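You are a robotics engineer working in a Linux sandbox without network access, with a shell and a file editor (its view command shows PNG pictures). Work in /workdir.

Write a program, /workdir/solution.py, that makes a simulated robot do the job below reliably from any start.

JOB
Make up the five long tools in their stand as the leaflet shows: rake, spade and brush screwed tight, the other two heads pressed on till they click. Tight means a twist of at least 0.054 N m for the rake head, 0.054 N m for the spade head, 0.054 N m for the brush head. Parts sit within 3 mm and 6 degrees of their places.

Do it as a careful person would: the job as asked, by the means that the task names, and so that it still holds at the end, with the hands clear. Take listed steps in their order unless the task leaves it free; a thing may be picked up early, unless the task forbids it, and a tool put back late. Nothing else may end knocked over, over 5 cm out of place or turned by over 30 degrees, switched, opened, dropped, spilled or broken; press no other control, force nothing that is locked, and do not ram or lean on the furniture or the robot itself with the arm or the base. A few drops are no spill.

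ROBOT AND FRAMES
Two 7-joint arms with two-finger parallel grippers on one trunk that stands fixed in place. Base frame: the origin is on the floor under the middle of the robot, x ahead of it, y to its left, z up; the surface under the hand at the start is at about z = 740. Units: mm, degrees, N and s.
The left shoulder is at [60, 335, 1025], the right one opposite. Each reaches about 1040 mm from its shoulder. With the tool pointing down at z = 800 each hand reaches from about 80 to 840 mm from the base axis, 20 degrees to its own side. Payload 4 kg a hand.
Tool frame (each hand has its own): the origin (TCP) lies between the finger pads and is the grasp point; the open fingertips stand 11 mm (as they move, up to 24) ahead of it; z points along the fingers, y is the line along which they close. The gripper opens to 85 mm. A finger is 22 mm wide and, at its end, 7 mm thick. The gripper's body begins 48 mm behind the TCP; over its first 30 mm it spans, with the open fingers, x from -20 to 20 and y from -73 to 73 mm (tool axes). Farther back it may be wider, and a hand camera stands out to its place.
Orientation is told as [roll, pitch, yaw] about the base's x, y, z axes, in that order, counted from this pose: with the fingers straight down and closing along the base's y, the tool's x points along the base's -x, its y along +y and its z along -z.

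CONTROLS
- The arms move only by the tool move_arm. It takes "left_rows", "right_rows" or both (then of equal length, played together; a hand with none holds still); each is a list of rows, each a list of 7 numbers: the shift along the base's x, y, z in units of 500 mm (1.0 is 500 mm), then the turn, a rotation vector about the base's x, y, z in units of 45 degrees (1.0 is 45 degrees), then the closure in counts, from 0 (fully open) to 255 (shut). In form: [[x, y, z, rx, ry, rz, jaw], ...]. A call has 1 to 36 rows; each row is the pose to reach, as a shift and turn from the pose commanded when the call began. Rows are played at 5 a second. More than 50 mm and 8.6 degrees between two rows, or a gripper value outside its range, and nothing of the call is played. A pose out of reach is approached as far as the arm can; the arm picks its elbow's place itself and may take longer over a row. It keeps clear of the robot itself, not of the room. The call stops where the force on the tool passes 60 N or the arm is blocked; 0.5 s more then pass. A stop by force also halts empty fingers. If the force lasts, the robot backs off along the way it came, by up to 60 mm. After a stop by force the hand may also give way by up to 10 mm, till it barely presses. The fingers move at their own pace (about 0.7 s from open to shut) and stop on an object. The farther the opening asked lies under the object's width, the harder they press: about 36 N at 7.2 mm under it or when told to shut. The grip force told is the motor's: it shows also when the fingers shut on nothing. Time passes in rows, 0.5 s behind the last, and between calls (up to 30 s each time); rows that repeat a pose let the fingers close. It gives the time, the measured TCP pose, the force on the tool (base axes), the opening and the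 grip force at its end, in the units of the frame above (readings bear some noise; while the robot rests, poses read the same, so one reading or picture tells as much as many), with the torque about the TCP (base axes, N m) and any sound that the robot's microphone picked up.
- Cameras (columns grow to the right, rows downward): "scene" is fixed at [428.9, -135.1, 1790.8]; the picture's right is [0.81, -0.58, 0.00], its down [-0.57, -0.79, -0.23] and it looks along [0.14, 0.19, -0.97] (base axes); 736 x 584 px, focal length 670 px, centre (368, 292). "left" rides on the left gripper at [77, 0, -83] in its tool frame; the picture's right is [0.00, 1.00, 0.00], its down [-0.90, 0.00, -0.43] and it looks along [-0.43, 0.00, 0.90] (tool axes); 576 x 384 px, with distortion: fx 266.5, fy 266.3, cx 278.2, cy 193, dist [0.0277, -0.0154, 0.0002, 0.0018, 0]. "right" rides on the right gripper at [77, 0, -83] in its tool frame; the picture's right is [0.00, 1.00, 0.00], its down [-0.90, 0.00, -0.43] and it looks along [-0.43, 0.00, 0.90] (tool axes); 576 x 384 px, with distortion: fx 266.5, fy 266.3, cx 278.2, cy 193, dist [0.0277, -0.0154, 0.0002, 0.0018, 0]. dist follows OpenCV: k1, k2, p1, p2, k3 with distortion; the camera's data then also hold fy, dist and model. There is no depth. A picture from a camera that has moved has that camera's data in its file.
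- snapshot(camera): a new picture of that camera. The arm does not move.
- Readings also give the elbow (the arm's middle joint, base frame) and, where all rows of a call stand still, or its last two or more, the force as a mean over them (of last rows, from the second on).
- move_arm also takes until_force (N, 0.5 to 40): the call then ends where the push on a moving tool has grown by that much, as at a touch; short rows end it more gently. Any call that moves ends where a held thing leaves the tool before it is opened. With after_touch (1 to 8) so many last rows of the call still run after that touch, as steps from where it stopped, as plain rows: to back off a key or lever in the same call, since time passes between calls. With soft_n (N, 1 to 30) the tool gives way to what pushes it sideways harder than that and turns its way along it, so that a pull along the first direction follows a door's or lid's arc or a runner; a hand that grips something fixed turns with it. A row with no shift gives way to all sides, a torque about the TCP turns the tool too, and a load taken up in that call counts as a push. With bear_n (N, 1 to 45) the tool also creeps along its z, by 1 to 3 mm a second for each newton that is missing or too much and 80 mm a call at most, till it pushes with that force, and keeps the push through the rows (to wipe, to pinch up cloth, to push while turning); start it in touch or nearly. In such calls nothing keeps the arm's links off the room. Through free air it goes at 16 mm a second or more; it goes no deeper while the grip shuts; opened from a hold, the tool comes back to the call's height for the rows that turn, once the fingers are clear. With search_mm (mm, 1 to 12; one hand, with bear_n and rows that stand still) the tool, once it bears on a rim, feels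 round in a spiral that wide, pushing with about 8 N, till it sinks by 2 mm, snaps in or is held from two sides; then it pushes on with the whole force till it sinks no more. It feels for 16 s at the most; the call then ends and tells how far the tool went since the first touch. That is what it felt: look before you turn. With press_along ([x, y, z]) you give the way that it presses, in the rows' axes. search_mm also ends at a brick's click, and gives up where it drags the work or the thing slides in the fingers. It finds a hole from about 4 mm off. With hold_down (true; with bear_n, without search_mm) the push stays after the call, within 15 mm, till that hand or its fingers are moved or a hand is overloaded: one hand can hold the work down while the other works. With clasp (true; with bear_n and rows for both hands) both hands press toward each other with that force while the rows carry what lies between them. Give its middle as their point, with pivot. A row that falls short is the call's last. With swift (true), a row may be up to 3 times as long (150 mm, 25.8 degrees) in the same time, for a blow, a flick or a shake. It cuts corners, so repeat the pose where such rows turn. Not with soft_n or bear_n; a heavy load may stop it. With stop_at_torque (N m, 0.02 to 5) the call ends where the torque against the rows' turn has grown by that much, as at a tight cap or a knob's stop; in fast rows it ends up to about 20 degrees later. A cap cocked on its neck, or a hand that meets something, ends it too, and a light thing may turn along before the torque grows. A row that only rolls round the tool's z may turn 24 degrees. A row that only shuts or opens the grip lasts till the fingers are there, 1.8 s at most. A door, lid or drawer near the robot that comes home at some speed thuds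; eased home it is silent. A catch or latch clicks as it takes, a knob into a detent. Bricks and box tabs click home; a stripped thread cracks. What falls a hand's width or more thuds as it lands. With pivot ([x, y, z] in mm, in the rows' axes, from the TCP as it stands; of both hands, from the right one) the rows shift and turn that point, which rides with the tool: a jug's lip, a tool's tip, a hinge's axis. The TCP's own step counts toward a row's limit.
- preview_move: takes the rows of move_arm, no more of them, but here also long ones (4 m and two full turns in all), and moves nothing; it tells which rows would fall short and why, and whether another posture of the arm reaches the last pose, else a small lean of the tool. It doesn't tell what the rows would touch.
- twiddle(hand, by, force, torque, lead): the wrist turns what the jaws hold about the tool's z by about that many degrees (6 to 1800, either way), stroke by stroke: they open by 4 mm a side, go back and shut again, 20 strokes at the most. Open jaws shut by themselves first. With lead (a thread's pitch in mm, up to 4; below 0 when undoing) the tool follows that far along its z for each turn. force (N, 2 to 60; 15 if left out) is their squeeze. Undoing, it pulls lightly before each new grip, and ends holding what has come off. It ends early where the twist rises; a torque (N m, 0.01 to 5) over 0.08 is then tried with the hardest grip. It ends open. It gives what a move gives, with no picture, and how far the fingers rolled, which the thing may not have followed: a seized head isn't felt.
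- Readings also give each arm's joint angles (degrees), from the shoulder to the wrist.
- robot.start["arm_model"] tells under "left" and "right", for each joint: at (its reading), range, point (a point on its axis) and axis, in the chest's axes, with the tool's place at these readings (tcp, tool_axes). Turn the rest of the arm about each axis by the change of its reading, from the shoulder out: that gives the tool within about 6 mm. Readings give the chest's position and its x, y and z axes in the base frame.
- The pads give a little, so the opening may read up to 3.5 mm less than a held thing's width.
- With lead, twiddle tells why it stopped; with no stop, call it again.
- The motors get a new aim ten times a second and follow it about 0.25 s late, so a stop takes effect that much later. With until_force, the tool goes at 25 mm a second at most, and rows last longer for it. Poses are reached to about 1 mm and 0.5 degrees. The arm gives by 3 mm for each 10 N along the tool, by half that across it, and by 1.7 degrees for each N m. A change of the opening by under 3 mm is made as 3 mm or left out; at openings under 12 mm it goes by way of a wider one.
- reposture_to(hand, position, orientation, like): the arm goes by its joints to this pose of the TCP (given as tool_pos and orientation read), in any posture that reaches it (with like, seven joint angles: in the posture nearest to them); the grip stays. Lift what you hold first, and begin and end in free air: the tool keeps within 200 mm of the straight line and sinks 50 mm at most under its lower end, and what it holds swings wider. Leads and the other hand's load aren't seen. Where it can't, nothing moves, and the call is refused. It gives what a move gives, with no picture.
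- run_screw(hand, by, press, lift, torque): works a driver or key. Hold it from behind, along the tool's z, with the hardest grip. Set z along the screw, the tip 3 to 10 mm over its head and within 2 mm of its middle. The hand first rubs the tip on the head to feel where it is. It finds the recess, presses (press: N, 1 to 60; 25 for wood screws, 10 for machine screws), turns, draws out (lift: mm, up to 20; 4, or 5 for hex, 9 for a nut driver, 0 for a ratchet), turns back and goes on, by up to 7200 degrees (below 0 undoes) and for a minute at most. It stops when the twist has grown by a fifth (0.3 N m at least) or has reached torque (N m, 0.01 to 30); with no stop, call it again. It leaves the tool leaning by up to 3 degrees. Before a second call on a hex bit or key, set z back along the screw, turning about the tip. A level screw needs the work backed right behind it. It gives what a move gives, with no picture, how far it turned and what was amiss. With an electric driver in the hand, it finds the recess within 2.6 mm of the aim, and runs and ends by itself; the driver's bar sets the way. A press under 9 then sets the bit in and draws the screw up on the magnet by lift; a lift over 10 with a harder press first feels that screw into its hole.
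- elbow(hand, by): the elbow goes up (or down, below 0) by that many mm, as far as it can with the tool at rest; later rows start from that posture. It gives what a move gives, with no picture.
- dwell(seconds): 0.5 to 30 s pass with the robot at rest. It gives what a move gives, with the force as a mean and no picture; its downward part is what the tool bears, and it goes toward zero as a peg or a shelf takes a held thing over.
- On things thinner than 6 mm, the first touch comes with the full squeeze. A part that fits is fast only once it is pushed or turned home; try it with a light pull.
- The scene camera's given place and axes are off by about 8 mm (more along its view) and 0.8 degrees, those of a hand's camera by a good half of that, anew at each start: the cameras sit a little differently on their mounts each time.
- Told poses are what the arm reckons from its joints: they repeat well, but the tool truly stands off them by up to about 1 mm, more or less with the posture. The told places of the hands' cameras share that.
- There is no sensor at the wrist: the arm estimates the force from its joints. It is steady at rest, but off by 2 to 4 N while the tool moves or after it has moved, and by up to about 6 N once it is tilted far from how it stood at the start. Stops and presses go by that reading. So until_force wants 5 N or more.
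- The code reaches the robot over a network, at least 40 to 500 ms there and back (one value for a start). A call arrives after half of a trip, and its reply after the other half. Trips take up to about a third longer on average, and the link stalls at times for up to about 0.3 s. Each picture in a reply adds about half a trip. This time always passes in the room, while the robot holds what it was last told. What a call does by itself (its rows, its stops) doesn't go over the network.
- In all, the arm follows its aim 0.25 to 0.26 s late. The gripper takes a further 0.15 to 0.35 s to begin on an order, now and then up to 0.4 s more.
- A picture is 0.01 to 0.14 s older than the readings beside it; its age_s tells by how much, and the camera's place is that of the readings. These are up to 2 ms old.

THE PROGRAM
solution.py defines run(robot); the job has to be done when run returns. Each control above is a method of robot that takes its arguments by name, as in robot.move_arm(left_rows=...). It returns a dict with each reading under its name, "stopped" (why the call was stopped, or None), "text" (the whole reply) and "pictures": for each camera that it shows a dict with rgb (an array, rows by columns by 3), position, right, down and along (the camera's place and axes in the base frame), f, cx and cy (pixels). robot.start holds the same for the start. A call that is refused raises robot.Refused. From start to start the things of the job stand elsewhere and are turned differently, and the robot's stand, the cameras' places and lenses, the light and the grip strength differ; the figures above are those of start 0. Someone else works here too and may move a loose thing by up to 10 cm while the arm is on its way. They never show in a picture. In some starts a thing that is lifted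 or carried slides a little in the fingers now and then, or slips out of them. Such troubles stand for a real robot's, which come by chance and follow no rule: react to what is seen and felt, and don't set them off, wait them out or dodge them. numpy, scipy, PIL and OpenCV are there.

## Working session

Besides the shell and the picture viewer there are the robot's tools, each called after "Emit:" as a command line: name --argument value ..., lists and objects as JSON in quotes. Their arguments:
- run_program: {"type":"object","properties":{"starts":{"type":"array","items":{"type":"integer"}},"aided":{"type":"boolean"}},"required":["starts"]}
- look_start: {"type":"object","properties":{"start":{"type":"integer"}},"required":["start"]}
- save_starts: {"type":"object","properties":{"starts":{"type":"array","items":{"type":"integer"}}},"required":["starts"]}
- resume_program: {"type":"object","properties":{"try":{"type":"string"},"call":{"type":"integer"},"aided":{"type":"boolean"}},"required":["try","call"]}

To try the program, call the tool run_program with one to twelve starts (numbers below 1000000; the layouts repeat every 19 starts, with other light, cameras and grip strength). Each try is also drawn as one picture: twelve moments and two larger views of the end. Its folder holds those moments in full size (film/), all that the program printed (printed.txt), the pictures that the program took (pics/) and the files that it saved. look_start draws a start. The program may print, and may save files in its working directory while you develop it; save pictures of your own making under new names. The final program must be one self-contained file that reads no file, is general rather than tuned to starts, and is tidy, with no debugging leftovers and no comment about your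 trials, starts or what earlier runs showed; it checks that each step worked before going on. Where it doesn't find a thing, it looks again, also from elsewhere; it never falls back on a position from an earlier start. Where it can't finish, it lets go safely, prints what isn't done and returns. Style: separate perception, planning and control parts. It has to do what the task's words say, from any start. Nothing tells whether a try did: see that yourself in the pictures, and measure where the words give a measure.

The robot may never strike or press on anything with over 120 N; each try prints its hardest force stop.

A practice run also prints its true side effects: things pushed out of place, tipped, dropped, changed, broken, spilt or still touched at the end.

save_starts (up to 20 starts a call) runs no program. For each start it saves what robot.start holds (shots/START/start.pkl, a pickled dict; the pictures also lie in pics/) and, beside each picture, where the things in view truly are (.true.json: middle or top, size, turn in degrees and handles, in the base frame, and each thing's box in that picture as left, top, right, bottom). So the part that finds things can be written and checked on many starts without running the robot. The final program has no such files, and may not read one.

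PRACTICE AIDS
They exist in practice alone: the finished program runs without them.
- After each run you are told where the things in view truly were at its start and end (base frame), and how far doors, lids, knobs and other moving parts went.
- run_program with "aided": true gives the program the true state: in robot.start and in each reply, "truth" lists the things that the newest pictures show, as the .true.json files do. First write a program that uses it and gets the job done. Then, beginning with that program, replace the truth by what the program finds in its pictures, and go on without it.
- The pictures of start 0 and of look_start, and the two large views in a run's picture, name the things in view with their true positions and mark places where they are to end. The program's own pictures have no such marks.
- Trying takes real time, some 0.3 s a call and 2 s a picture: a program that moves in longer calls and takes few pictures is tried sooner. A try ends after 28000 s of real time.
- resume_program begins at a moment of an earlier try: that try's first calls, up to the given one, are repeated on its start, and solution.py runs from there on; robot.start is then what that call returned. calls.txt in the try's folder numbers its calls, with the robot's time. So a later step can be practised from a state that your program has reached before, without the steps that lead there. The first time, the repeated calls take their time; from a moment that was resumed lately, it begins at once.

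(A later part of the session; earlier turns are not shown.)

Emit:
run_program --starts '[4,5,6,7,8,9,10,11]' --aided true

```text
start 4: the program ran to its end; ended at 758 s after 378 calls; force stops 0; side effects: none; picture: runs/025_start4/film.png
truly, at the start (base frame, mm): tool stand middle [712.0, 35.0, 761.0], turned -90.0 degrees; red tool handle middle [560.0, -53.0, 748.0], turned -89.0 degrees; ferrule middle [534.0, -100.0, 747.0], turned -25.0 degrees; yellow tool handle middle [574.0, 102.0, 748.0], turned -76.0 degrees; ferrule middle [445.0, 275.0, 747.0], turned 68.0 degrees; green tool handle middle [610.0, -145.0, 748.0], turned -93.0 degrees; ferrule middle [735.0, 268.0, 747.0], turned 99.0 degrees; blue tool handle middle [558.0, 48.0, 748.0], turned -91.0 degrees; ferrule middle [658.0, 244.0, 747.0], turned -159.0 degrees; white tool handle middle [531.0, -1.0, 748.0], turned -91.0 degrees; ferrule middle [521.0, 227.0, 747.0], turned -40.0 degrees; rake head middle [747.0, -271.0, 745.0], turned 7.0 degrees; spade head middle [539.0, -259.0, 745.0], turned 90.0 degrees; brush head middle [547.0, -199.0, 747.0], turned -145.0 degrees; tamper head middle [794.0, -103.0, 751.0], turned 1.0 degrees; wiper head middle [793.0, -182.0, 748.0], turned -155.0 degrees
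truly, at the end (base frame, mm): tool stand middle [712.0, 35.0, 761.0], turned -90.0 degrees; red tool handle middle [720.0, 145.0, 830.0], turned -90.0 degrees; ferrule middle [622.0, 213.0, 748.0], turned 157.0 degrees; yellow tool handle middle [664.0, 91.0, 781.0], turned -87.0 degrees; ferrule middle [565.0, 169.0, 748.0], turned 89.0 degrees; green tool handle middle [656.0, -116.0, 748.0], turned 172.0 degrees; ferrule middle [652.0, -76.0, 747.0], turned 74.0 degrees; blue tool handle middle [719.0, -20.0, 830.0], turned -90.0 degrees; ferrule middle [658.0, 244.0, 747.0], turned -159.0 degrees; white tool handle middle [719.0, -75.0, 830.0], turned -90.0 degrees; ferrule middle [521.0, 227.0, 747.0], turned -40.0 degrees; rake head middle [619.0, 123.0, 745.0], turned 89.0 degrees; spade head middle [640.0, -65.0, 750.0], turned 92.0 degrees; brush head middle [547.0, -199.0, 747.0], turned -145.0 degrees; tamper head middle [794.0, -103.0, 751.0], turned 1.0 degrees; wiper head middle [793.0, -182.0, 748.0], turned -155.0 degrees
757 end, cpu 17, 57 pictures

start 5: the program ran to its end; ended at 543 s after 336 calls; force stops 0; side effects: none; picture: runs/025_start5/film.png
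truly, at the start (base frame, mm): tool stand middle [734.0, 34.0, 761.0], turned -91.0 degrees; red tool handle middle [595.0, 0.0, 748.0], turned -90.0 degrees; ferrule middle [839.0, 244.0, 747.0], turned 154.0 degrees; yellow tool handle middle [587.0, 140.0, 748.0], turned -86.0 degrees; ferrule middle [740.0, 334.0, 747.0], turned 168.0 degrees; green tool handle middle [575.0, -52.0, 748.0], turned -95.0 degrees; ferrule middle [675.0, 270.0, 747.0], turned -120.0 degrees; blue tool handle middle [594.0, 100.0, 748.0], turned -89.0 degrees; ferrule middle [605.0, 215.0, 747.0], turned -68.0 degrees; white tool handle middle [595.0, 50.0, 748.0], turned -90.0 degrees; ferrule middle [664.0, 363.0, 747.0], turned 95.0 degrees; rake head middle [868.0, -48.0, 745.0], turned -17.0 degrees; spade head middle [738.0, -184.0, 745.0], turned 78.0 degrees; brush head middle [693.0, -275.0, 747.0], turned 149.0 degrees; tamper head middle [485.0, -113.0, 752.0], turned 13.0 degrees; wiper head middle [472.0, 29.0, 748.0], turned 65.0 degrees
truly, at the end (base frame, mm): tool stand middle [734.0, 34.0, 761.0], turned -91.0 degrees; red tool handle middle [595.0, 1.0, 748.0], turned -89.0 degrees; ferrule middle [878.0, -20.0, 748.0], turned -107.0 degrees; yellow tool handle middle [743.0, 88.0, 830.0], turned -91.0 degrees; ferrule middle [740.0, 334.0, 747.0], turned 168.0 degrees; green tool handle middle [575.0, -49.0, 748.0], turned -88.0 degrees; ferrule middle [663.0, 115.0, 748.0], turned 158.0 degrees; blue tool handle middle [740.0, -22.0, 830.0], turned -91.0 degrees; ferrule middle [605.0, 215.0, 747.0], turned -68.0 degrees; white tool handle middle [739.0, -76.0, 830.0], turned -91.0 degrees; ferrule middle [664.0, 363.0, 747.0], turned 95.0 degrees;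 rake head middle [868.0, -48.0, 745.0], turned -17.0 degrees; spade head middle [653.0, -101.0, 745.0], turned -117.0 degrees; brush head middle [593.0, -20.0, 747.0], turned 124.0 degrees; tamper head middle [485.0, -113.0, 752.0], turned 13.0 degrees; wiper head middle [601.0, -135.0, 748.0], turned -59.0 degrees
543 end, cpu 14, 51 pictures

start 6: the program ran to its end; ended at 540 s after 330 calls; force stops 0; side effects: tool handle2 on the floor; picture: runs/025_start6/film.png
truly, at the start (base frame, mm): tool stand middle [713.0, 157.0, 761.0], turned -91.0 degrees; red tool handle middle [533.0, 99.0, 748.0], turned -84.0 degrees; ferrule middle [618.0, 335.0, 747.0], turned -2.0 degrees; yellow tool handle middle [529.0, 274.0, 748.0], turned -93.0 degrees; ferrule middle [637.0, 293.0, 747.0], turned -106.0 degrees; green tool handle middle [545.0, 50.0, 748.0], turned -90.0 degrees; ferrule middle [578.0, 438.0, 747.0], turned -45.0 degrees; blue tool handle middle [566.0, 198.0, 748.0], turned -100.0 degrees; ferrule middle [529.0, 382.0, 747.0], turned -160.0 degrees; white tool handle middle [545.0, 150.0, 748.0], turned -90.0 degrees; ferrule middle [770.0, 343.0, 747.0], turned -155.0 degrees; rake head middle [700.0, -220.0, 745.0], turned 179.0 degrees; spade head middle [648.0, -37.0, 745.0], turned 93.0 degrees; brush head middle [533.0, 4.0, 747.0], turned 172.0 degrees; tamper head middle [537.0, -59.0, 752.0], turned -105.0 degrees; wiper head middle [721.0, -62.0, 748.0], turned 101.0 degrees
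truly, at the end (base frame, mm): tool stand middle [713.0, 157.0, 761.0], turned -91.0 degrees; red tool handle middle [677.0, 266.0, 792.0], turned -91.0 degrees; ferrule middle [644.0, 213.0, 747.0], turned -42.0 degrees; yellow tool handle middle [529.0, 274.0, 748.0], turned -94.0 degrees; ferrule middle [637.0, 293.0, 747.0], turned -106.0 degrees; green tool handle middle [278.0, 32.0, 33.0], turned -26.0 degrees; ferrule middle [578.0, 438.0, 747.0], turned -45.0 degrees; blue tool handle middle [720.0, 102.0, 830.0], turned -90.0 degrees; white tool handle middle [571.0, 246.0, 748.0], turned -89.0 degrees; ferrule middle [770.0, 343.0, 747.0], turned -155.0 degrees; rake head middle [662.0, 346.0, 745.0], turned 105.0 degrees; spade head middle [709.0, 67.0, 795.0], turned 101.0 degrees; brush head middle [548.0, 150.0, 747.0], turned -127.0 degrees; tamper head middle [753.0, 73.0, 793.0], turned -71.0 degrees; wiper head middle [721.0, -62.0, 748.0], turned 101.0 degrees
540 end, cpu 14, 49 pictures

start 7: the program ran to its end; ended at 80 s after 43 calls; force stops 0; side effects: none; picture: runs/025_start7/film.png
truly, at the start (base frame, mm): tool stand middle [800.0, -79.0, 761.0], turned -87.0 degrees; red tool handle middle [634.0, -92.0, 748.0], turned -97.0 degrees; ferrule middle [530.0, 122.0, 747.0], turned -116.0 degrees; yellow tool handle middle [644.0, 114.0, 748.0], turned -104.0 degrees; ferrule middle [750.0, 165.0, 747.0], turned -106.0 degrees; green tool handle middle [606.0, -149.0, 748.0], turned -86.0 degrees; ferrule middle [636.0, 236.0, 747.0], turned -68.0 degrees; blue tool handle middle [570.0, 20.0, 748.0], turned -80.0 degrees; ferrule middle [594.0, 181.0, 747.0], turned 63.0 degrees; white tool handle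 middle [611.0, -40.0, 748.0], turned -86.0 degrees; ferrule middle [678.0, 332.0, 747.0], turned 36.0 degrees; rake head middle [699.0, -216.0, 745.0], turned -145.0 degrees; spade head middle [635.0, -254.0, 745.0], turned 165.0 degrees; brush head middle [517.0, -363.0, 747.0], turned 166.0 degrees; tamper head middle [778.0, -426.0, 751.0], turned -52.0 degrees; wiper head middle [688.0, -352.0, 748.0], turned -147.0 degrees
truly, at the end (base frame, mm): tool stand middle [811.0, -6.0, 761.0], turned -89.0 degrees; red tool handle middle [634.0, -92.0, 748.0], turned -97.0 degrees; ferrule middle [530.0, 122.0, 747.0], turned -116.0 degrees; yellow tool handle middle [644.0, 114.0, 748.0], turned -104.0 degrees; ferrule middle [750.0, 165.0, 747.0], turned -106.0 degrees; green tool handle middle [606.0, -149.0, 748.0], turned -86.0 degrees; ferrule middle [636.0, 236.0, 747.0], turned -68.0 degrees; blue tool handle middle [570.0, 20.0, 748.0], turned -80.0 degrees; ferrule middle [594.0, 181.0, 747.0], turned 63.0 degrees; white tool handle middle [611.0, -40.0, 748.0], turned -86.0 degrees; ferrule middle [678.0, 332.0, 747.0], turned 36.0 degrees; rake head middle [699.0, -216.0, 745.0], turned -145.0 degrees; spade head middle [635.0, -254.0, 745.0], turned 165.0 degrees; brush head middle [517.0, -363.0, 747.0], turned 166.0 degrees; tamper head middle [778.0, -426.0, 751.0], turned -52.0 degrees; wiper head middle [688.0, -352.0, 748.0], turned -147.0 degrees
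Traceback (most recent call last):
  File "solution.py", line 2117, in run
    _run0(Spy(robot))
    ~~~~~^^^^^^^^^^^^
  File "solution.py", line 1946, in run
    Job(robot).run()
    ~~~~~~~~~~~~~~^^
  File "solution.py", line 2161, in _run
    self.survey()
    ~~~~~~~~~~~^^
  File "solution.py", line 2051, in g
    r = f(self, *a, **k)
  File "solution.py", line 1589, in survey
    raise Mishap(f"the {hand.side} camera did not get a good view of the stand")
<run_path>.Mishap: the right camera did not get a good view of the stand

80 end, cpu 3, 9 pictures

start 8: the program ran to its end; ended at 671 s after 390 calls; force stops 0; side effects: none; picture: runs/025_start8/film.png
truly, at the start (base frame, mm): tool stand middle [653.0, 169.0, 761.0], turned -90.0 degrees; red tool handle middle [490.0, 93.0, 748.0], turned -89.0 degrees; ferrule middle [578.0, 491.0, 747.0], turned -76.0 degrees; yellow tool handle middle [480.0, 233.0, 748.0], turned -89.0 degrees; ferrule middle [440.0, 464.0, 747.0], turned 87.0 degrees; green tool handle middle [488.0, 57.0, 748.0], turned -88.0 degrees; ferrule middle [551.0, 340.0, 747.0], turned 175.0 degrees; blue tool handle middle [497.0, 183.0, 748.0], turned -90.0 degrees; ferrule middle [733.0, 406.0, 747.0], turned 2.0 degrees; white tool handle middle [505.0, 135.0, 748.0], turned -96.0 degrees; ferrule middle [660.0, 462.0, 747.0], turned 167.0 degrees; rake head middle [544.0, -1.0, 745.0], turned -149.0 degrees; spade head middle [726.0, -29.0, 745.0], turned -19.0 degrees; brush head middle [436.0, -27.0, 747.0], turned -178.0 degrees; tamper head middle [548.0, -163.0, 751.0], turned -23.0 degrees; wiper head middle [485.0, -91.0, 748.0], turned 177.0 degrees
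truly, at the end (base frame, mm): tool stand middle [653.0, 169.0, 761.0], turned -90.0 degrees; red tool handle middle [407.0, 113.0, 748.0], turned 168.0 degrees; ferrule middle [562.0, 41.0, 747.0], turned 110.0 degrees; yellow tool handle middle [480.0, 233.0, 748.0], turned -89.0 degrees; ferrule middle [440.0, 464.0, 747.0], turned 87.0 degrees; green tool handle middle [660.0, 169.0, 830.0], turned -90.0 degrees; ferrule middle [551.0, 340.0, 747.0], turned 175.0 degrees; blue tool handle middle [660.0, 113.0, 830.0], turned -90.0 degrees; ferrule middle [733.0, 406.0, 747.0], turned 2.0 degrees; white tool handle middle [660.0, 59.0, 830.0], turned -90.0 degrees; ferrule middle [582.0, 136.0, 748.0], turned 0.0 degrees; rake head middle [587.0, 31.0, 746.0], turned -70.0 degrees; spade head middle [726.0, -29.0, 745.0], turned -19.0 degrees; brush head middle [580.0, 181.0, 747.0], turned 83.0 degrees; tamper head middle [584.0, 75.0, 752.0], turned 132.0 degrees; wiper head middle [722.0, 75.0, 763.0], turned -5.0 degrees
671 end, cpu 18, 57 pictures

start 9: the program ran to its end; ended at 596 s after 373 calls; force stops 0; side effects: tool ferrule0 on the floor; picture: runs/025_start9/film.png
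truly, at the start (base frame, mm): tool stand middle [642.0, -45.0, 761.0], turned -91.0 degrees; red tool handle middle [476.0, -56.0, 748.0], turned -98.0 degrees; ferrule middle [661.0, 320.0, 747.0], turned -48.0 degrees; yellow tool handle middle [469.0, 100.0, 748.0], turned -90.0 degrees; ferrule middle [419.0, 238.0, 747.0], turned 139.0 degrees; green tool handle middle [492.0, -140.0, 748.0], turned -113.0 degrees; ferrule middle [730.0, 229.0, 747.0], turned -21.0 degrees; blue tool handle middle [502.0, 46.0, 748.0], turned -94.0 degrees; ferrule middle [729.0, 49.0, 747.0], turned -161.0 degrees; white tool handle middle [482.0, -3.0, 748.0], turned -96.0 degrees; ferrule middle [520.0, 302.0, 747.0], turned -35.0 degrees; rake head middle [480.0, -246.0, 745.0], turned 62.0 degrees; spade head middle [491.0, -312.0, 745.0], turned -116.0 degrees; brush head middle [541.0, 144.0, 747.0], turned -6.0 degrees; tamper head middle [836.0, -208.0, 751.0], turned 154.0 degrees; wiper head middle [737.0, -177.0, 748.0], turned 93.0 degrees
truly, at the end (base frame, mm): tool stand middle [642.0, -45.0, 761.0], turned -91.0 degrees; red tool handle middle [652.0, 66.0, 830.0], turned -92.0 degrees; yellow tool handle middle [597.0, 24.0, 782.0], turned -180.0 degrees; ferrule middle [419.0, 238.0, 747.0], turned 139.0 degrees; green tool handle middle [650.0, -44.0, 830.0], turned -91.0 degrees; ferrule middle [730.0, 229.0, 747.0], turned -21.0 degrees; blue tool handle middle [649.0, -99.0, 830.0], turned -91.0 degrees; ferrule middle [593.0, 48.0, 748.0], turned -53.0 degrees; white tool handle middle [480.0, -7.0, 748.0], turned -113.0 degrees; ferrule middle [520.0, 302.0, 747.0], turned -35.0 degrees; rake head middle [582.0, 27.0, 749.0], turned -85.0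 degrees; spade head middle [539.0, -124.0, 745.0], turned -94.0 degrees; brush head middle [548.0, -66.0, 747.0], turned 105.0 degrees; tamper head middle [836.0, -208.0, 751.0], turned 154.0 degrees; wiper head middle [737.0, -177.0, 748.0], turned 93.0 degrees; leaflet middle [880.0, 71.0, 873.0], turned -94.0 degrees
596 end, cpu 16, 55 pictures

start 10: the program ran to its end; ended at 673 s after 412 calls; force stops 0; side effects: none; picture: runs/025_start10/film.png
truly, at the start (base frame, mm): tool stand middle [697.0, 153.0, 761.0], turned -89.0 degrees; red tool handle middle [540.0, 97.0, 748.0], turned -93.0 degrees; ferrule middle [699.0, 400.0, 747.0], turned -77.0 degrees; yellow tool handle middle [545.0, 250.0, 748.0], turned -90.0 degrees; ferrule middle [546.0, 313.0, 747.0], turned -37.0 degrees; green tool handle middle [530.0, 51.0, 748.0], turned -97.0 degrees; ferrule middle [785.0, 125.0, 747.0], turned -175.0 degrees; blue tool handle middle [548.0, 192.0, 748.0], turned -91.0 degrees; ferrule middle [487.0, 305.0, 747.0], turned -3.0 degrees; white tool handle middle [526.0, 139.0, 748.0], turned -89.0 degrees; ferrule middle [778.0, 275.0, 747.0], turned 120.0 degrees; rake head middle [655.0, -78.0, 745.0], turned 97.0 degrees; spade head middle [791.0, 3.0, 745.0], turned -18.0 degrees; brush head middle [465.0, -156.0, 747.0], turned 118.0 degrees; tamper head middle [665.0, -153.0, 751.0], turned 134.0 degrees; wiper head middle [541.0, -64.0, 748.0], turned -178.0 degrees
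truly, at the end (base frame, mm): tool stand middle [697.0, 153.0, 761.0], turned -89.0 degrees; red tool handle middle [703.0, 263.0, 830.0], turned -89.0 degrees; ferrule middle [573.0, 289.0, 747.0], turned -84.0 degrees; yellow tool handle middle [704.0, 208.0, 830.0], turned -89.0 degrees; ferrule middle [555.0, 292.0, 747.0], turned -44.0 degrees; green tool handle middle [705.0, 154.0, 830.0], turned -89.0 degrees; ferrule middle [785.0, 125.0, 747.0], turned -175.0 degrees; blue tool handle middle [647.0, 89.0, 780.0], turned 19.0 degrees; ferrule middle [487.0, 305.0, 747.0], turned -3.0 degrees; white tool handle middle [548.0, 100.0, 748.0], turned -146.0 degrees; ferrule middle [778.0, 275.0, 747.0], turned 120.0 degrees; rake head middle [515.0, -38.0, 750.0], turned 113.0 degrees; spade head middle [791.0, 3.0, 745.0], turned -18.0 degrees; brush head middle [542.0, 23.0, 760.0], turned 18.0 degrees; tamper head middle [526.0, -172.0, 752.0], turned 26.0 degrees; wiper head middle [542.0, -68.0, 748.0], turned -174.0 degrees
673 end, cpu 34, 68 pictures

start 11: the program ran to its end; ended at 592 s after 329 calls; force stops 0; side effects: none; picture: runs/025_start11/film.png
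truly, at the start (base frame, mm): tool stand middle [691.0, 166.0, 761.0], turned -94.0 degrees; red tool handle middle [518.0, 101.0, 748.0], turned -99.0 degrees; ferrule middle [766.0, 345.0, 747.0], turned -164.0 degrees; yellow tool handle middle [545.0, 250.0, 748.0], turned -90.0 degrees; ferrule middle [529.0, 306.0, 747.0], turned -107.0 degrees; green tool handle middle [543.0, 43.0, 748.0], turned -82.0 degrees; ferrule middle [676.0, 410.0, 747.0], turned 43.0 degrees; blue tool handle middle [539.0, 198.0, 748.0], turned -98.0 degrees; ferrule middle [639.0, 351.0, 747.0], turned 1.0 degrees; white tool handle middle [545.0, 150.0, 748.0], turned -90.0 degrees; ferrule middle [474.0, 405.0, 747.0], turned -171.0 degrees; rake head middle [580.0, -34.0, 745.0], turned 66.0 degrees; spade head middle [677.0, -91.0, 745.0], turned 98.0 degrees; brush head middle [538.0, -218.0, 747.0], turned -170.0 degrees; tamper head middle [796.0, -141.0, 751.0], turned -180.0 degrees; wiper head middle [746.0, -37.0, 748.0], turned -155.0 degrees
truly, at the end (base frame, mm): tool stand middle [691.0, 166.0, 761.0], turned -94.0 degrees; red tool handle middle [707.0, 275.0, 830.0], turned -94.0 degrees; ferrule middle [658.0, 57.0, 789.0], turned -94.0 degrees; yellow tool handle middle [545.0, 250.0, 748.0], turned -90.0 degrees; ferrule middle [529.0, 306.0, 747.0], turned -107.0 degrees; green tool handle middle [543.0, 43.0, 748.0], turned -82.0 degrees; blue tool handle middle [640.0, 116.0, 782.0], turned -93.0 degrees; white tool handle middle [545.0, 148.0, 748.0], turned -95.0 degrees; ferrule middle [474.0, 405.0, 747.0], turned -171.0 degrees; rake head middle [545.0, -13.0, 745.0], turned 69.0 degrees; spade head middle [677.0, -91.0, 745.0], turned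 98.0 degrees; brush head middle [572.0, -91.0, 760.0], turned -49.0 degrees; tamper head middle [796.0, -141.0, 751.0], turned -180.0 degrees; wiper head middle [746.0, -37.0, 748.0], turned -155.0 degrees; leaflet middle [961.0, 78.0, 873.0], turned -84.0 degrees; riser pipe middle [760.0, -400.0, 824.0], turned -90.0 degrees
591 end, cpu 26, 53 pictures
```

```bash
cd /workdir; ls; ls src dev runs | head -120; wc -l src/*
```

```text
dev
pics
runs
shots
solution.py
src
start0
dev:
a.png
aided.py
arm0.py
b.png
build.py
c.png
cam.py
d0r.npy
d1.py
d2.py
data.py
drops.py
exp1.py
g.py
kin.py
lib0.py
lib1.py
logtail.py
m0.png
m0.txt
m1.png
m1.txt
m2.png
m2.txt
m3.png
m4.png
mock.py
mont.py
montage.py
o0.png
o1.png
ortho.py
res1.py
sol.py
surv.py
t1.py
t10.py
t11.py
t12.py
t13.py
t14.py
t15.py
t16.py
t17.py
t18.py
t19.py
t2.py
t20.py
t3.py
t4.py
t5.py
t6.py
t7.py
t8.py
t9.py
tab.py
truthw.py
v1.py

runs:
002_start13
003_start0
004_start0
005_start0
006_start0
007_start0
008_start0
009_start0
010_start0
011_start0
012_start0
013_start0
014_start0
015_start0
016_start0
017_start0
018_start0
019_start0
020_start0
021_start0
022_start1
022_start10
022_start11
022_start12
022_start2
022_start3
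022_start4
022_start5
022_start6
022_start7
022_start8
022_start9
023_start0
024_start0
024_start1
024_start2
024_start3
025_start10
025_start11
025_start4
025_start5
025_start6
025_start7
025_start8
025_start9

src:
a_geom.py
b_things.py
c1_hand.py
c2_job.py
kin.py
p1_space.py
p2_motion.py
p3_plans.py
s1_picture.py
s2_stand.py
s4_parts.py
   82 src/a_geom.py
  129 src/b_things.py
  130 src/c1_hand.py
  462 src/c2_job.py
   74 src/kin.py
  127 src/p1_space.py
   85 src/p2_motion.py
  296 src/p3_plans.py
  252 src/s1_picture.py
  141 src/s2_stand.py
  168 src/s4_parts.py
 1946 total
```

```bash
cd /workdir; cat src/a_geom.py src/b_things.py src/s1_picture.py
```

```text
"""Makes up the five long tools in their stand: handles, ferrules, screw-on heads, press-on heads.

The file has four parts: geometry and the parts' sizes, perception, planning, and control.
Lengths are in mm, angles in degrees, forces in N, all in the robot's base frame unless said otherwise.
"""
import warnings
from contextlib import suppress
from copy import copy
from dataclasses import dataclass, field, replace
from functools import lru_cache, partial
from itertools import chain, islice

import cv2
import numpy as np
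from scipy import ndimage
from scipy.optimize import least_squares, linear_sum_assignment
from scipy.spatial.transform import Rotation

# ======================================================================================================
# Geometry
# ======================================================================================================

X, Y, Z = np.eye(3)
FINGERS_DOWN = np.diag([-1.0, 1.0, -1.0])


def unit(v):
    v = np.asarray(v, float)
    return v / np.linalg.norm(v, axis=-1, keepdims=True)


def heading(deg):
    return np.array([np.cos(np.radians(deg)), np.sin(np.radians(deg)), 0.0])


def bearing(v):
    return float(np.degrees(np.arctan2(v[1], v[0])))


def wrap(deg):
    return (deg + 180.0) % 360.0 - 180.0


def turn(axis, deg):
    return Rotation.from_rotvec(np.radians(deg) * unit(axis)).as_matrix()


def from_rpy(rpy):
    return Rotation.from_euler("xyz", rpy, degrees=True).as_matrix() @ FINGERS_DOWN


def to_rpy(R):
    with warnings.catch_warnings(action="ignore"):  # a level tool has many equally good sets of angles
        return Rotation.from_matrix(R @ FINGERS_DOWN).as_euler("xyz", degrees=True)


def tool_axes(camera_side, lean=0.0, roll=0.0):
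    """Fingers down with the camera towards the bearing `camera_side`; `lean` swings the fingers that way too."""
    return from_rpy([0.0, lean, camera_side + 180.0]) @ turn(X, roll)


@dataclass(frozen=True, eq=False)
class Pose:
    p: np.ndarray
    R: np.ndarray

    def shifted(self, d):
        return Pose(self.p + d, self.R)

    def turned(self, R, about=None):
        about = self.p if about is None else about
        return Pose(about + R @ (self.p - about), R @ self.R)

    def world(self, local):
        return self.p + np.asarray(local, float) @ self.R.T

    def local(self, world):
        return (np.asarray(world, float) - self.p) @ self.R

    def way_to(self, other):
        """The shift and the rotation vector (degrees) that lead to the other pose."""
        return other.p - self.p, Rotation.from_matrix(other.R @ self.R.T).as_rotvec(degrees=True)


# ======================================================================================================
# The kit, and what is known of the workplace
# ======================================================================================================

COLOURS = ("red", "yellow", "green", "blue", "white")
SLOTS = range(5)
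TABLE = 740.0
STAND_HALF, STAND_HEIGHT = np.array([147.0, 40.0]), 42.0
HOLE_PITCH, HOLE_ROW, HOLE_SIDE, HOLE_DEPTH, DOT_ROW, DOT_RADIUS = 55.0, 8.0, 16.7, 32.0, -20.0, 8.0
GRIP_LENGTH, SHAFT_END, SHAFT_RADIUS, STUD_RADIUS = 80.0, 150.0, 4.0, 2.5
SOCKET_LENGTH, SOCKET_RADIUS = 14.0, 6.75
LEAFLET_HALF, LEAFLET_LENGTH, LEAFLET_SLOPE = 210.0, 345.0, 51.0


@dataclass(frozen=True)
class Kind:
    """A sort of part. Lengths along it count from its base: the butt of a handle, the mouth of a head."""
    name: str
    role: str
    slot: int
    length: float
    width: float        # across the fingers, where it is gripped
    hold: float         # how far along it the fingers may reach
    bulk: tuple         # the greatest half width and half thickness
    rest: tuple         # height of the base and slope of the axis as it lies on the table
    screwed: bool = False


HANDLES = [Kind(f"{colour} handle", "handle", slot, 160.0, 16.0, 77.0, (8.0, 8.0), (8.0, 0.0))
           for slot, colour in enumerate(COLOURS)]
FERRULE = Kind("ferrule", "ferrule", -1, 15.0, 16.0, 19.0, (8.0, 8.0), (8.0, 0.0))
RAKE = Kind("rake", "head", 0, 44.0, 13.5, 15.5, (14.0, 6.75), (9.3, -11.0), screwed=True)
SPADE = Kind("spade", "head", 1, 52.0, 13.5, 15.5, (12.0, 6.75), (8.9, -9.0), screwed=True)
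BRUSH = Kind("brush", "head", 2, 40.0, 13.5, 15.5, (7.5, 7.5), (6.75, 1.0), screwed=True)
TAMPER = Kind("tamper", "head", 3, 42.0, 13.5, 11.5, (13.5, 13.5), (7.9, 7.5))
WIPER = Kind("wiper", "head", 4, 46.0, 13.5, 13.5, (14.0, 8.0), (8.0, 0.0))
HEADS = [RAKE, SPADE, BRUSH, TAMPER, WIPER]
# The leaflet's panels, as lists of (kind of part, its slot in the stand).
LEAFLET = [list(zip(HANDLES, SLOTS)), [(FERRULE, slot) for slot in SLOTS],
           [(head, head.slot) for head in HEADS[:3]], [(head, head.slot) for head in HEADS[3:]]]


@dataclass(frozen=True, eq=False)
class Part:
    """A part and its frame: the origin is its base, z its axis, y the way in which it is widest."""
    kind: Kind
    pose: Pose

    @staticmethod
    def lying(kind, middle, direction):
        height, slope = kind.rest
        R = turn(Z, direction) @ turn(Y, 90.0 - slope)
        base = np.array([*middle[:2], 0.0]) - R[:, 2] * kind.length / 2
        return Part(kind, Pose(np.array([*base[:2], TABLE + height]), R))

    @staticmethod
    def standing(kind, base, facing=0.0):
        return Part(kind, Pose(np.asarray(base, float), turn(Z, facing)))

    @property
    def axis(self):
        return self.pose.R[:, 2]

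    @property
    def upright(self):
        return self.axis[2] > 0.7

    @property
    def middle(self):
        return self.at(self.kind.length / 2)

    def at(self, length):
        return self.pose.p + length * self.axis

    def held_by(self, tool):
        """The same part, told in the tool's frame."""
        return Part(self.kind, Pose(tool.local(self.pose.p), tool.R.T @ self.pose.R))

    def carried_to(self, tool):
        """A part told in the tool's frame, now in the base frame."""
        return Part(self.kind, Pose(tool.world(self.pose.p), tool.R @ self.pose.R))


@dataclass(frozen=True, eq=False)
class Stand:
    """The middle of the stand's top, and the bearing from its red end to its white end."""
    top: np.ndarray
    yaw: float

    @property
    def pose(self):
        return Pose(self.top, turn(Z, self.yaw))

    @property
    def inward(self):
        """The bearing, square to the row of holes, that leads away from the robot."""
        return wrap(2 * (self.yaw + 90.0)) / 2

    def hole(self, slot):
        return self.pose.world([(slot - 2) * HOLE_PITCH, HOLE_ROW, 0.0])

    def dot(self, slot):
        return self.pose.world([(slot - 2) * HOLE_PITCH, DOT_ROW, 0.6])

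    def seated(self, kind, slot):
        """A part as it sits when it is home."""
        height = {"handle": 0.0, "ferrule": GRIP_LENGTH, "head": SHAFT_END}[kind.role] - HOLE_DEPTH
        return Part.standing(kind, self.hole(slot) + height * Z, self.inward)


@dataclass
class World:
    """What is known of the workplace. The first values are cautious limits that hold until it has been seen."""
    front: float = 300.0        # x of the table's edge
    wall: float = 470.0         # y of the wall on the left
    border: float = -450.0      # y where the neighbour's mat begins
    leaflet: tuple = (np.array([760.0, 0.0]), 0.0, 600.0)   # middle of its foot, bearing of its lean, half width
    stand: Stand = None
    loose: list = field(default_factory=list)
    fitted: set = field(default_factory=set)                # (role, slot)

    def without(self, part):
        return replace(self, loose=[other for other in self.loose if other is not part])

    def in_stand(self):
        kinds = {"handle": HANDLES, "ferrule": [FERRULE] * 5, "head": HEADS}
        return [self.stand.seated(kinds[role][slot], slot) for role, slot in sorted(self.fitted)]


# ======================================================================================================
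# Perception: pictures, and the outlines of things in them
# ======================================================================================================

class Picture:
    """A picture of a hand's camera. The nine numbers of `fix` correct the camera's told place on the hand (mm),
    its told axes (degrees), and the told place of the hand itself (mm)."""

    def __init__(self, data, tool, opening, fix):
        self.tone = np.log(np.asarray(data["rgb"], np.float32) + 16.0)  # a colour cast only shifts these values
        self.told_tool, self.opening = tool, opening
        self.focal = np.array([data["f"], data.get("fy", data["f"])])
        self.centre, self.lens = np.array([data["cx"], data["cy"]]), np.array(data.get("dist", np.zeros(5)), float)
        axes = Rotation.from_matrix(np.array([data["right"], data["down"], data["along"]]).T).as_matrix()
        self.told = Pose(np.array(data["position"], float), axes)
        self.correct(fix)

    def correct(self, fix):
        """Sets the camera's place, and marks what the fingers hide from there."""
        self.eye, self.tool = self.corrected(fix).shifted(fix[6:]), self.told_tool.shifted(fix[6:])
        self.clear = np.ones(self.tone.shape[:2], np.float32)
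        margin = 0.5 if self.opening < 40.0 else 2.5 if np.any(fix) else 7.0
        self.clear = self.behind([self.tool.world(corners) for corners in finger_bodies(self.opening)], margin).clear

    def corrected(self, fix):
        return Pose(self.told.world(fix[:3]), self.told.R @ Rotation.from_rotvec(fix[3:6], degrees=True).as_matrix())

    def behind(self, bodies, margin=2.0):
        """The same picture, less what some convex bodies (arrays of corners) hide."""
        rest = copy(self)
        rest.clear = self.clear.copy()
        for corners in bodies:
            corners = np.linspace(corners, corners[:, None], 5).reshape(-1, 3) if len(corners) < 20 else corners
            local = self.eye.local(corners)
            corners = corners[local[:, 2] > np.abs(local[:, :2]).max(axis=1) / 1.5]
            if len(corners) > 2:
                hull = cv2.convexHull(self.project(corners).round().astype(np.int32))
                cv2.fillConvexPoly(rest.clear, hull, 0)
                cv2.polylines(rest.clear, [hull], True, 0, 1 + round(2 * margin / self.pixel_size(corners.mean(axis=0))))
        return rest

    def project(self, points, eye=None):
        local = (eye or self.eye).local(points)
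        x, y = np.moveaxis((local[..., :2] / np.maximum(local[..., 2:], 1.0)).clip(-1.5, 1.5), -1, 0)
        k1, k2, p1, p2, k3 = self.lens
        r2 = x * x + y * y
        gain = 1 + r2 * (k1 + r2 * (k2 + r2 * k3))
        bent = [x * gain + 2 * p1 * x * y + p2 * (r2 + 2 * x * x), y * gain + p1 * (r2 + 2 * y * y) + 2 * p2 * x * y]
        return np.stack(bent, -1) * self.focal + self.centre

    def pixel_size(self, point):
        return max(self.eye.local(point)[2], 30.0) / self.focal[0]

    def read(self, pixels):
        """The tones at a table of pixels, and whether each is in plain view."""
        pixels = np.asarray(pixels, np.float32)
        return (cv2.remap(self.tone, pixels, None, cv2.INTER_LINEAR, borderMode=cv2.BORDER_REPLICATE),
                cv2.remap(self.clear, pixels, None, cv2.INTER_LINEAR) > 0.99)

    def sample(self, points):
        return self.read(self.project(points))

    def grey(self, stand):
        """The tone of the mat round the stand."""
        points = grid(np.arange(-220.0, 130.0, 8.0), np.arange(-270.0, 400.0, 8.0), TABLE) + stand.top * [1, 1, 0]
        tones, seen = self.behind([stand_corners(stand)]).sample(points)
        tones = tones[seen] if seen.sum() > 30 else self.tone[::8, ::8].reshape(-1, 3)
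        warmth = tones[:, 0] - tones[:, 2]
        return np.median(tones[warmth <= np.percentile(warmth, 15) + 0.15], axis=0)


def grid(xs, ys, z):
    return np.stack(np.broadcast_arrays(xs[:, None], ys[None, :], z), -1)


def shifted(image, di, dj):
    """An image whose element [i, j] is the given one's [i + di, j + dj]."""
    return np.roll(image, (-round(di), -round(dj)), (0, 1))


def box(x, y, low, high):
    return np.array([[i * x, j * y, z] for i in (-1, 1) for j in (-1, 1) for z in (low, high)], float)


def turned_body(*rings):
    """The corners of a round body, from its (length along, radius) pairs."""
    return np.array([r * heading(a) + s * Z for s, r in rings for a in range(0, 360, 15)])


def finger_bodies(opening):
    """The fingers and their links as convex bodies in the tool's frame."""
    h, tip = opening / 2, fingertip(opening)
    knee, heel = finger_links(opening)
    finger = [np.r_[box(11.0, 3.5, tip - 1.0, tip) + (h + 3.5) * Y, box(11.0, 6.5, tip - 38.0, tip - 9.0) + (h + 6.5) * Y],
              np.r_[box(19.0, 8.0, tip - 52.0, tip - 37.0) + (h + 8.0) * Y, box(19.0, 8.0, -85.0, -75.0) + 13.0 * Y],
              np.r_[box(14.5, 7.5, -7.5, 9.0) + [0.0, *knee], box(14.5, 7.5, -7.5, 7.5) + [0.0, *heel]]]
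    return [body * [1, side, 1] for body in finger for side in (-1, 1)]


def stand_corners(stand):
    return stand.pose.world(box(*STAND_HALF, -STAND_HEIGHT, 0.0))


@lru_cache(maxsize=None)
def bodies_of(kind):
    """A part as convex bodies: (material, corners in the part's frame)."""
    if kind.role == "handle":
        return [(COLOURS[kind.slot], box(8.0, 8.0, 0.0, GRIP_LENGTH)),
                ("wood", turned_body((GRIP_LENGTH, SHAFT_RADIUS), (SHAFT_END - 3.0, SHAFT_RADIUS), (SHAFT_END, 3.3))),
                ("brass", turned_body((SHAFT_END, STUD_RADIUS), (kind.length - 1.5, STUD_RADIUS), (kind.length, 1.2)))]
    if kind is FERRULE:
        return [("copper", turned_body((0.0, 8.0), (15.0, 8.0))),
                ("bore", turned_body((15.0, 5.3))), ("bore", turned_body((0.0, 5.3)))]
    blade = np.array([[x, side * y, s] for s, y in ((17, 6.5), (22.5, 12), (38.5, 11.4), (52, 0))
                      for side in (-1, 1) for x in (-1, 1)])
    sponge = np.concatenate([box(8.0, 10.5, 20.5, 42.5), box(4.5, 14.0, 20.5, 42.5), box(4.5, 10.5, 17.0, 46.0),
                             box(6.6, 12.6, 18.4, 44.6), box(7.0, 13.0, 20.5, 42.5), box(7.0, 10.5, 18.0, 45.0)])
    bulk = {RAKE: [("steel", box(1.5, 14.0, 17.0, 27.0))]
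            + [("tine", box(1.2, 1.2, 27.0, 44.0) + y * Y) for y in np.linspace(-12.8, 12.8, 5)],
            SPADE: [("steel", blade)],
            BRUSH: [("bristle", turned_body((17.0, 5.5), (40.0, 7.5)))],
            TAMPER: [("cork", turned_body((17.0, 10.6), (41.0, 13.5), (42.0, 12.5)))],
            WIPER: [("sponge", sponge)]}[kind]
    return [("brass", turned_body((0.0, SOCKET_RADIUS), (SOCKET_LENGTH, SOCKET_RADIUS), (17.0, 5.5)))] + bulk


def bodies_at(part):
    return [(material, part.pose.world(corners)) for material, corners in bodies_of(part.kind)]


def corners_of(parts):
    return [corners for part in parts for _, corners in bodies_at(part)]


def tool_corners(world):
    """What stands up out of the stand."""
    return [np.maximum(corners, [-np.inf, -np.inf, world.stand.top[2]]) for corners in corners_of(world.in_stand())]


# Next to the mat's grey: the range of lightness, of red less green, and of green less blue.
MATERIALS = {
    "red": ((-1.4, 0.5), (0.35, 1.3), (-0.15, 0.15)),
    "yellow": ((-0.9, 0.5), (-0.03, 0.3), (0.5, 1.5)),
    "green": ((-1.4, 0.45), (-0.8, -0.2), (0.12, 0.75)),
    "blue": ((-1.3, 0.45), (-0.65, -0.13), (-0.8, -0.27)),
    "white": ((-0.3, 1.0), (-0.08, 0.05), (-0.2, 0.03)),
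    "wood": ((-0.3, 0.6), (0.02, 0.2), (0.12, 0.42)),
    "brass": ((-1.3, 0.45), (0.08, 0.47), (0.3, 1.2)),
    "copper": ((-1.45, 0.3), (0.28, 0.9), (0.12, 0.75)),
    "bore": ((-2.0, -0.85), (0.15, 0.8), (-0.07, 0.35)),
    "steel": ((-0.3, 0.9), (-0.07, 0.05), (-0.2, 0.04)),
    "tine": ((-0.6, 0.8), (-0.07, 0.07), (-0.2, 0.05)),
    "bristle": ((-1.7, -0.65), (-0.03, 0.12), (-0.12, 0.08)),
    "cork": ((-0.45, 0.6), (-0.02, 0.26), (0.1, 0.48)),
    "sponge": ((-0.9, 0.35), (0.08, 0.6), (0.6, 1.3)),
}
SHADES = np.array([[1 / 3, 1, 0], [1 / 3, -1, 1], [1 / 3, 0, -1]], np.float32)


def likeness(tones, ranges):
    """How well tones, taken from the mat's, suit a material's ranges: 0 to 1."""
    ranges = np.asarray(ranges, np.float32)
    shades = tones @ SHADES
    out = np.maximum(np.maximum(ranges[..., 0] - shades, shades - ranges[..., 1]), 0) / np.float32([0.3, 0.12, 0.14])
    return np.exp(-np.square(out).sum(-1))


def edginess(step):
    """How clear an edge a step in tone makes: 0 to 1."""
    size = np.sqrt(np.square(step).mean(-1))
    return size / (size + 0.2)


@dataclass(frozen=True, eq=False)
class Outline:
    """Points on the edges that an eye sees, their outward directions, points well inside, and the material there."""
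    points: np.ndarray
    outward: np.ndarray
    inner: np.ndarray
    ranges: np.ndarray

    @staticmethod
    def of(bodies, eye, spacing):
        centre = np.mean([corners.mean(axis=0) for _, corners in bodies], axis=0)
        distance, view = np.linalg.norm(centre - eye), unit(centre - eye)
        plane = np.linalg.svd(view[None])[2][1:]

        def flat(points):
            return (points - eye) @ plane.T * (distance / ((points - eye) @ view))[:, None]

        nearer, columns = [], []
        for material, corners in sorted(bodies, key=lambda body: np.linalg.norm(body[1].mean(axis=0) - eye)):
            ring = corners[cv2.convexHull(flat(corners).astype(np.float32), returnPoints=False)[:, 0]]
            ring = np.r_[ring, ring[:1]]
            starts, sides = flat(ring)[:-1], np.diff(flat(ring), axis=0)
            lengths = np.linalg.norm(sides, axis=1) + 1e-9
            normals = sides[:, ::-1] * [1, -1] / lengths[:, None]
            ends = np.cumsum(lengths)
            along = np.arange(spacing / 2, ends[-1], spacing)
            side = np.searchsorted(ends, along)
            points = ring[side + 1] + (ring[side] - ring[side + 1]) * ((ends[side] - along) / lengths[side])[:, None]
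            shown = np.ones(len(points), bool)
            for other_starts, other_normals in nearer:
                shown &= ((flat(points)[:, None] - other_starts) * other_normals).sum(-1).max(axis=1) > 0.3
            nearer.append((starts, normals))
            outward = normals[side] @ plane
            depth = np.minimum(((flat(points) - flat(corners).mean(axis=0)) * normals[side]).sum(-1), 3.5)
            ranges = np.broadcast_to(MATERIALS[material], (len(points), 3, 2))
            columns.append([column[shown] for column in (points, outward, points - depth[:, None] * outward, ranges)])
        return Outline(*(np.concatenate(column) for column in zip(*columns)))

    @property
    def weights(self):
        """The few points at the ends of a long thing count more than the many along its sides."""
        return np.square(self.outward @ self.outward.T).mean(axis=1) ** -0.7

    def across(self, picture):
        return unit(picture.project(self.points + 0.1 * self.outward) - picture.project(self.points))

    def match(self, picture, grey, move):
        """For each of a batch of motions: how well each point lies on an edge of its colour, and how much it counts."""
        pixels, across = picture.project(move(self.points)), self.across(picture)
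        (inside, seen), (outside, also_seen) = picture.read(pixels - across), picture.read(pixels + across)
        colour = 1.0 if grey is None else likeness(picture.sample(move(self.inner))[0] - grey, self.ranges)
        return edginess(inside - outside) * (0.3 + 0.7 * colour), (seen & also_seen) * self.weights

    def gaps(self, picture, move):
        """For a batch of like motions: how many pixels each point lies from the edge next to it, and how sure that is."""
        pixels, across, steps = picture.project(move(self.points)), self.across(picture), np.linspace(-2.5, 2.5, 11)
        tones, seen = picture.read(pixels[0] + steps[:, None, None] * across)
        slopes = np.square(np.square(np.diff(np.exp(tones), axis=0)).sum(-1)) + 1e-6
        edge = (steps[1:] - 0.25) @ slopes / slopes.sum(axis=0)
        return ((pixels - pixels[0]) * across).sum(-1) - edge, seen.all(axis=0) * edginess(tones[2] - tones[-3]) ** 2


def search(score, spans, steps, finest):
    """The best offsets within some spans: a grid of the given steps first, then finer ones round the best."""
    steps = np.array(steps, float)
    axes = [np.arange(-np.ceil(span / step), np.ceil(span / step) + 1) for span, step in zip(spans, steps)]
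    offsets = np.stack(np.meshgrid(*axes, indexing="ij"), -1).reshape(-1, len(steps)) * steps
    around = np.stack(np.meshgrid(*[(0, -1, 1)] * len(steps), indexing="ij"), -1).reshape(-1, len(steps))
    best = offsets[np.argmax(score(offsets))]
    for _ in range(25):
        choice = np.argmax(score(best + around * steps / 2))
        best = best + around[choice] * steps / 2
        if choice == 0:
            steps = steps / 2
        if steps[0] <= finest:
            break
    return best
```

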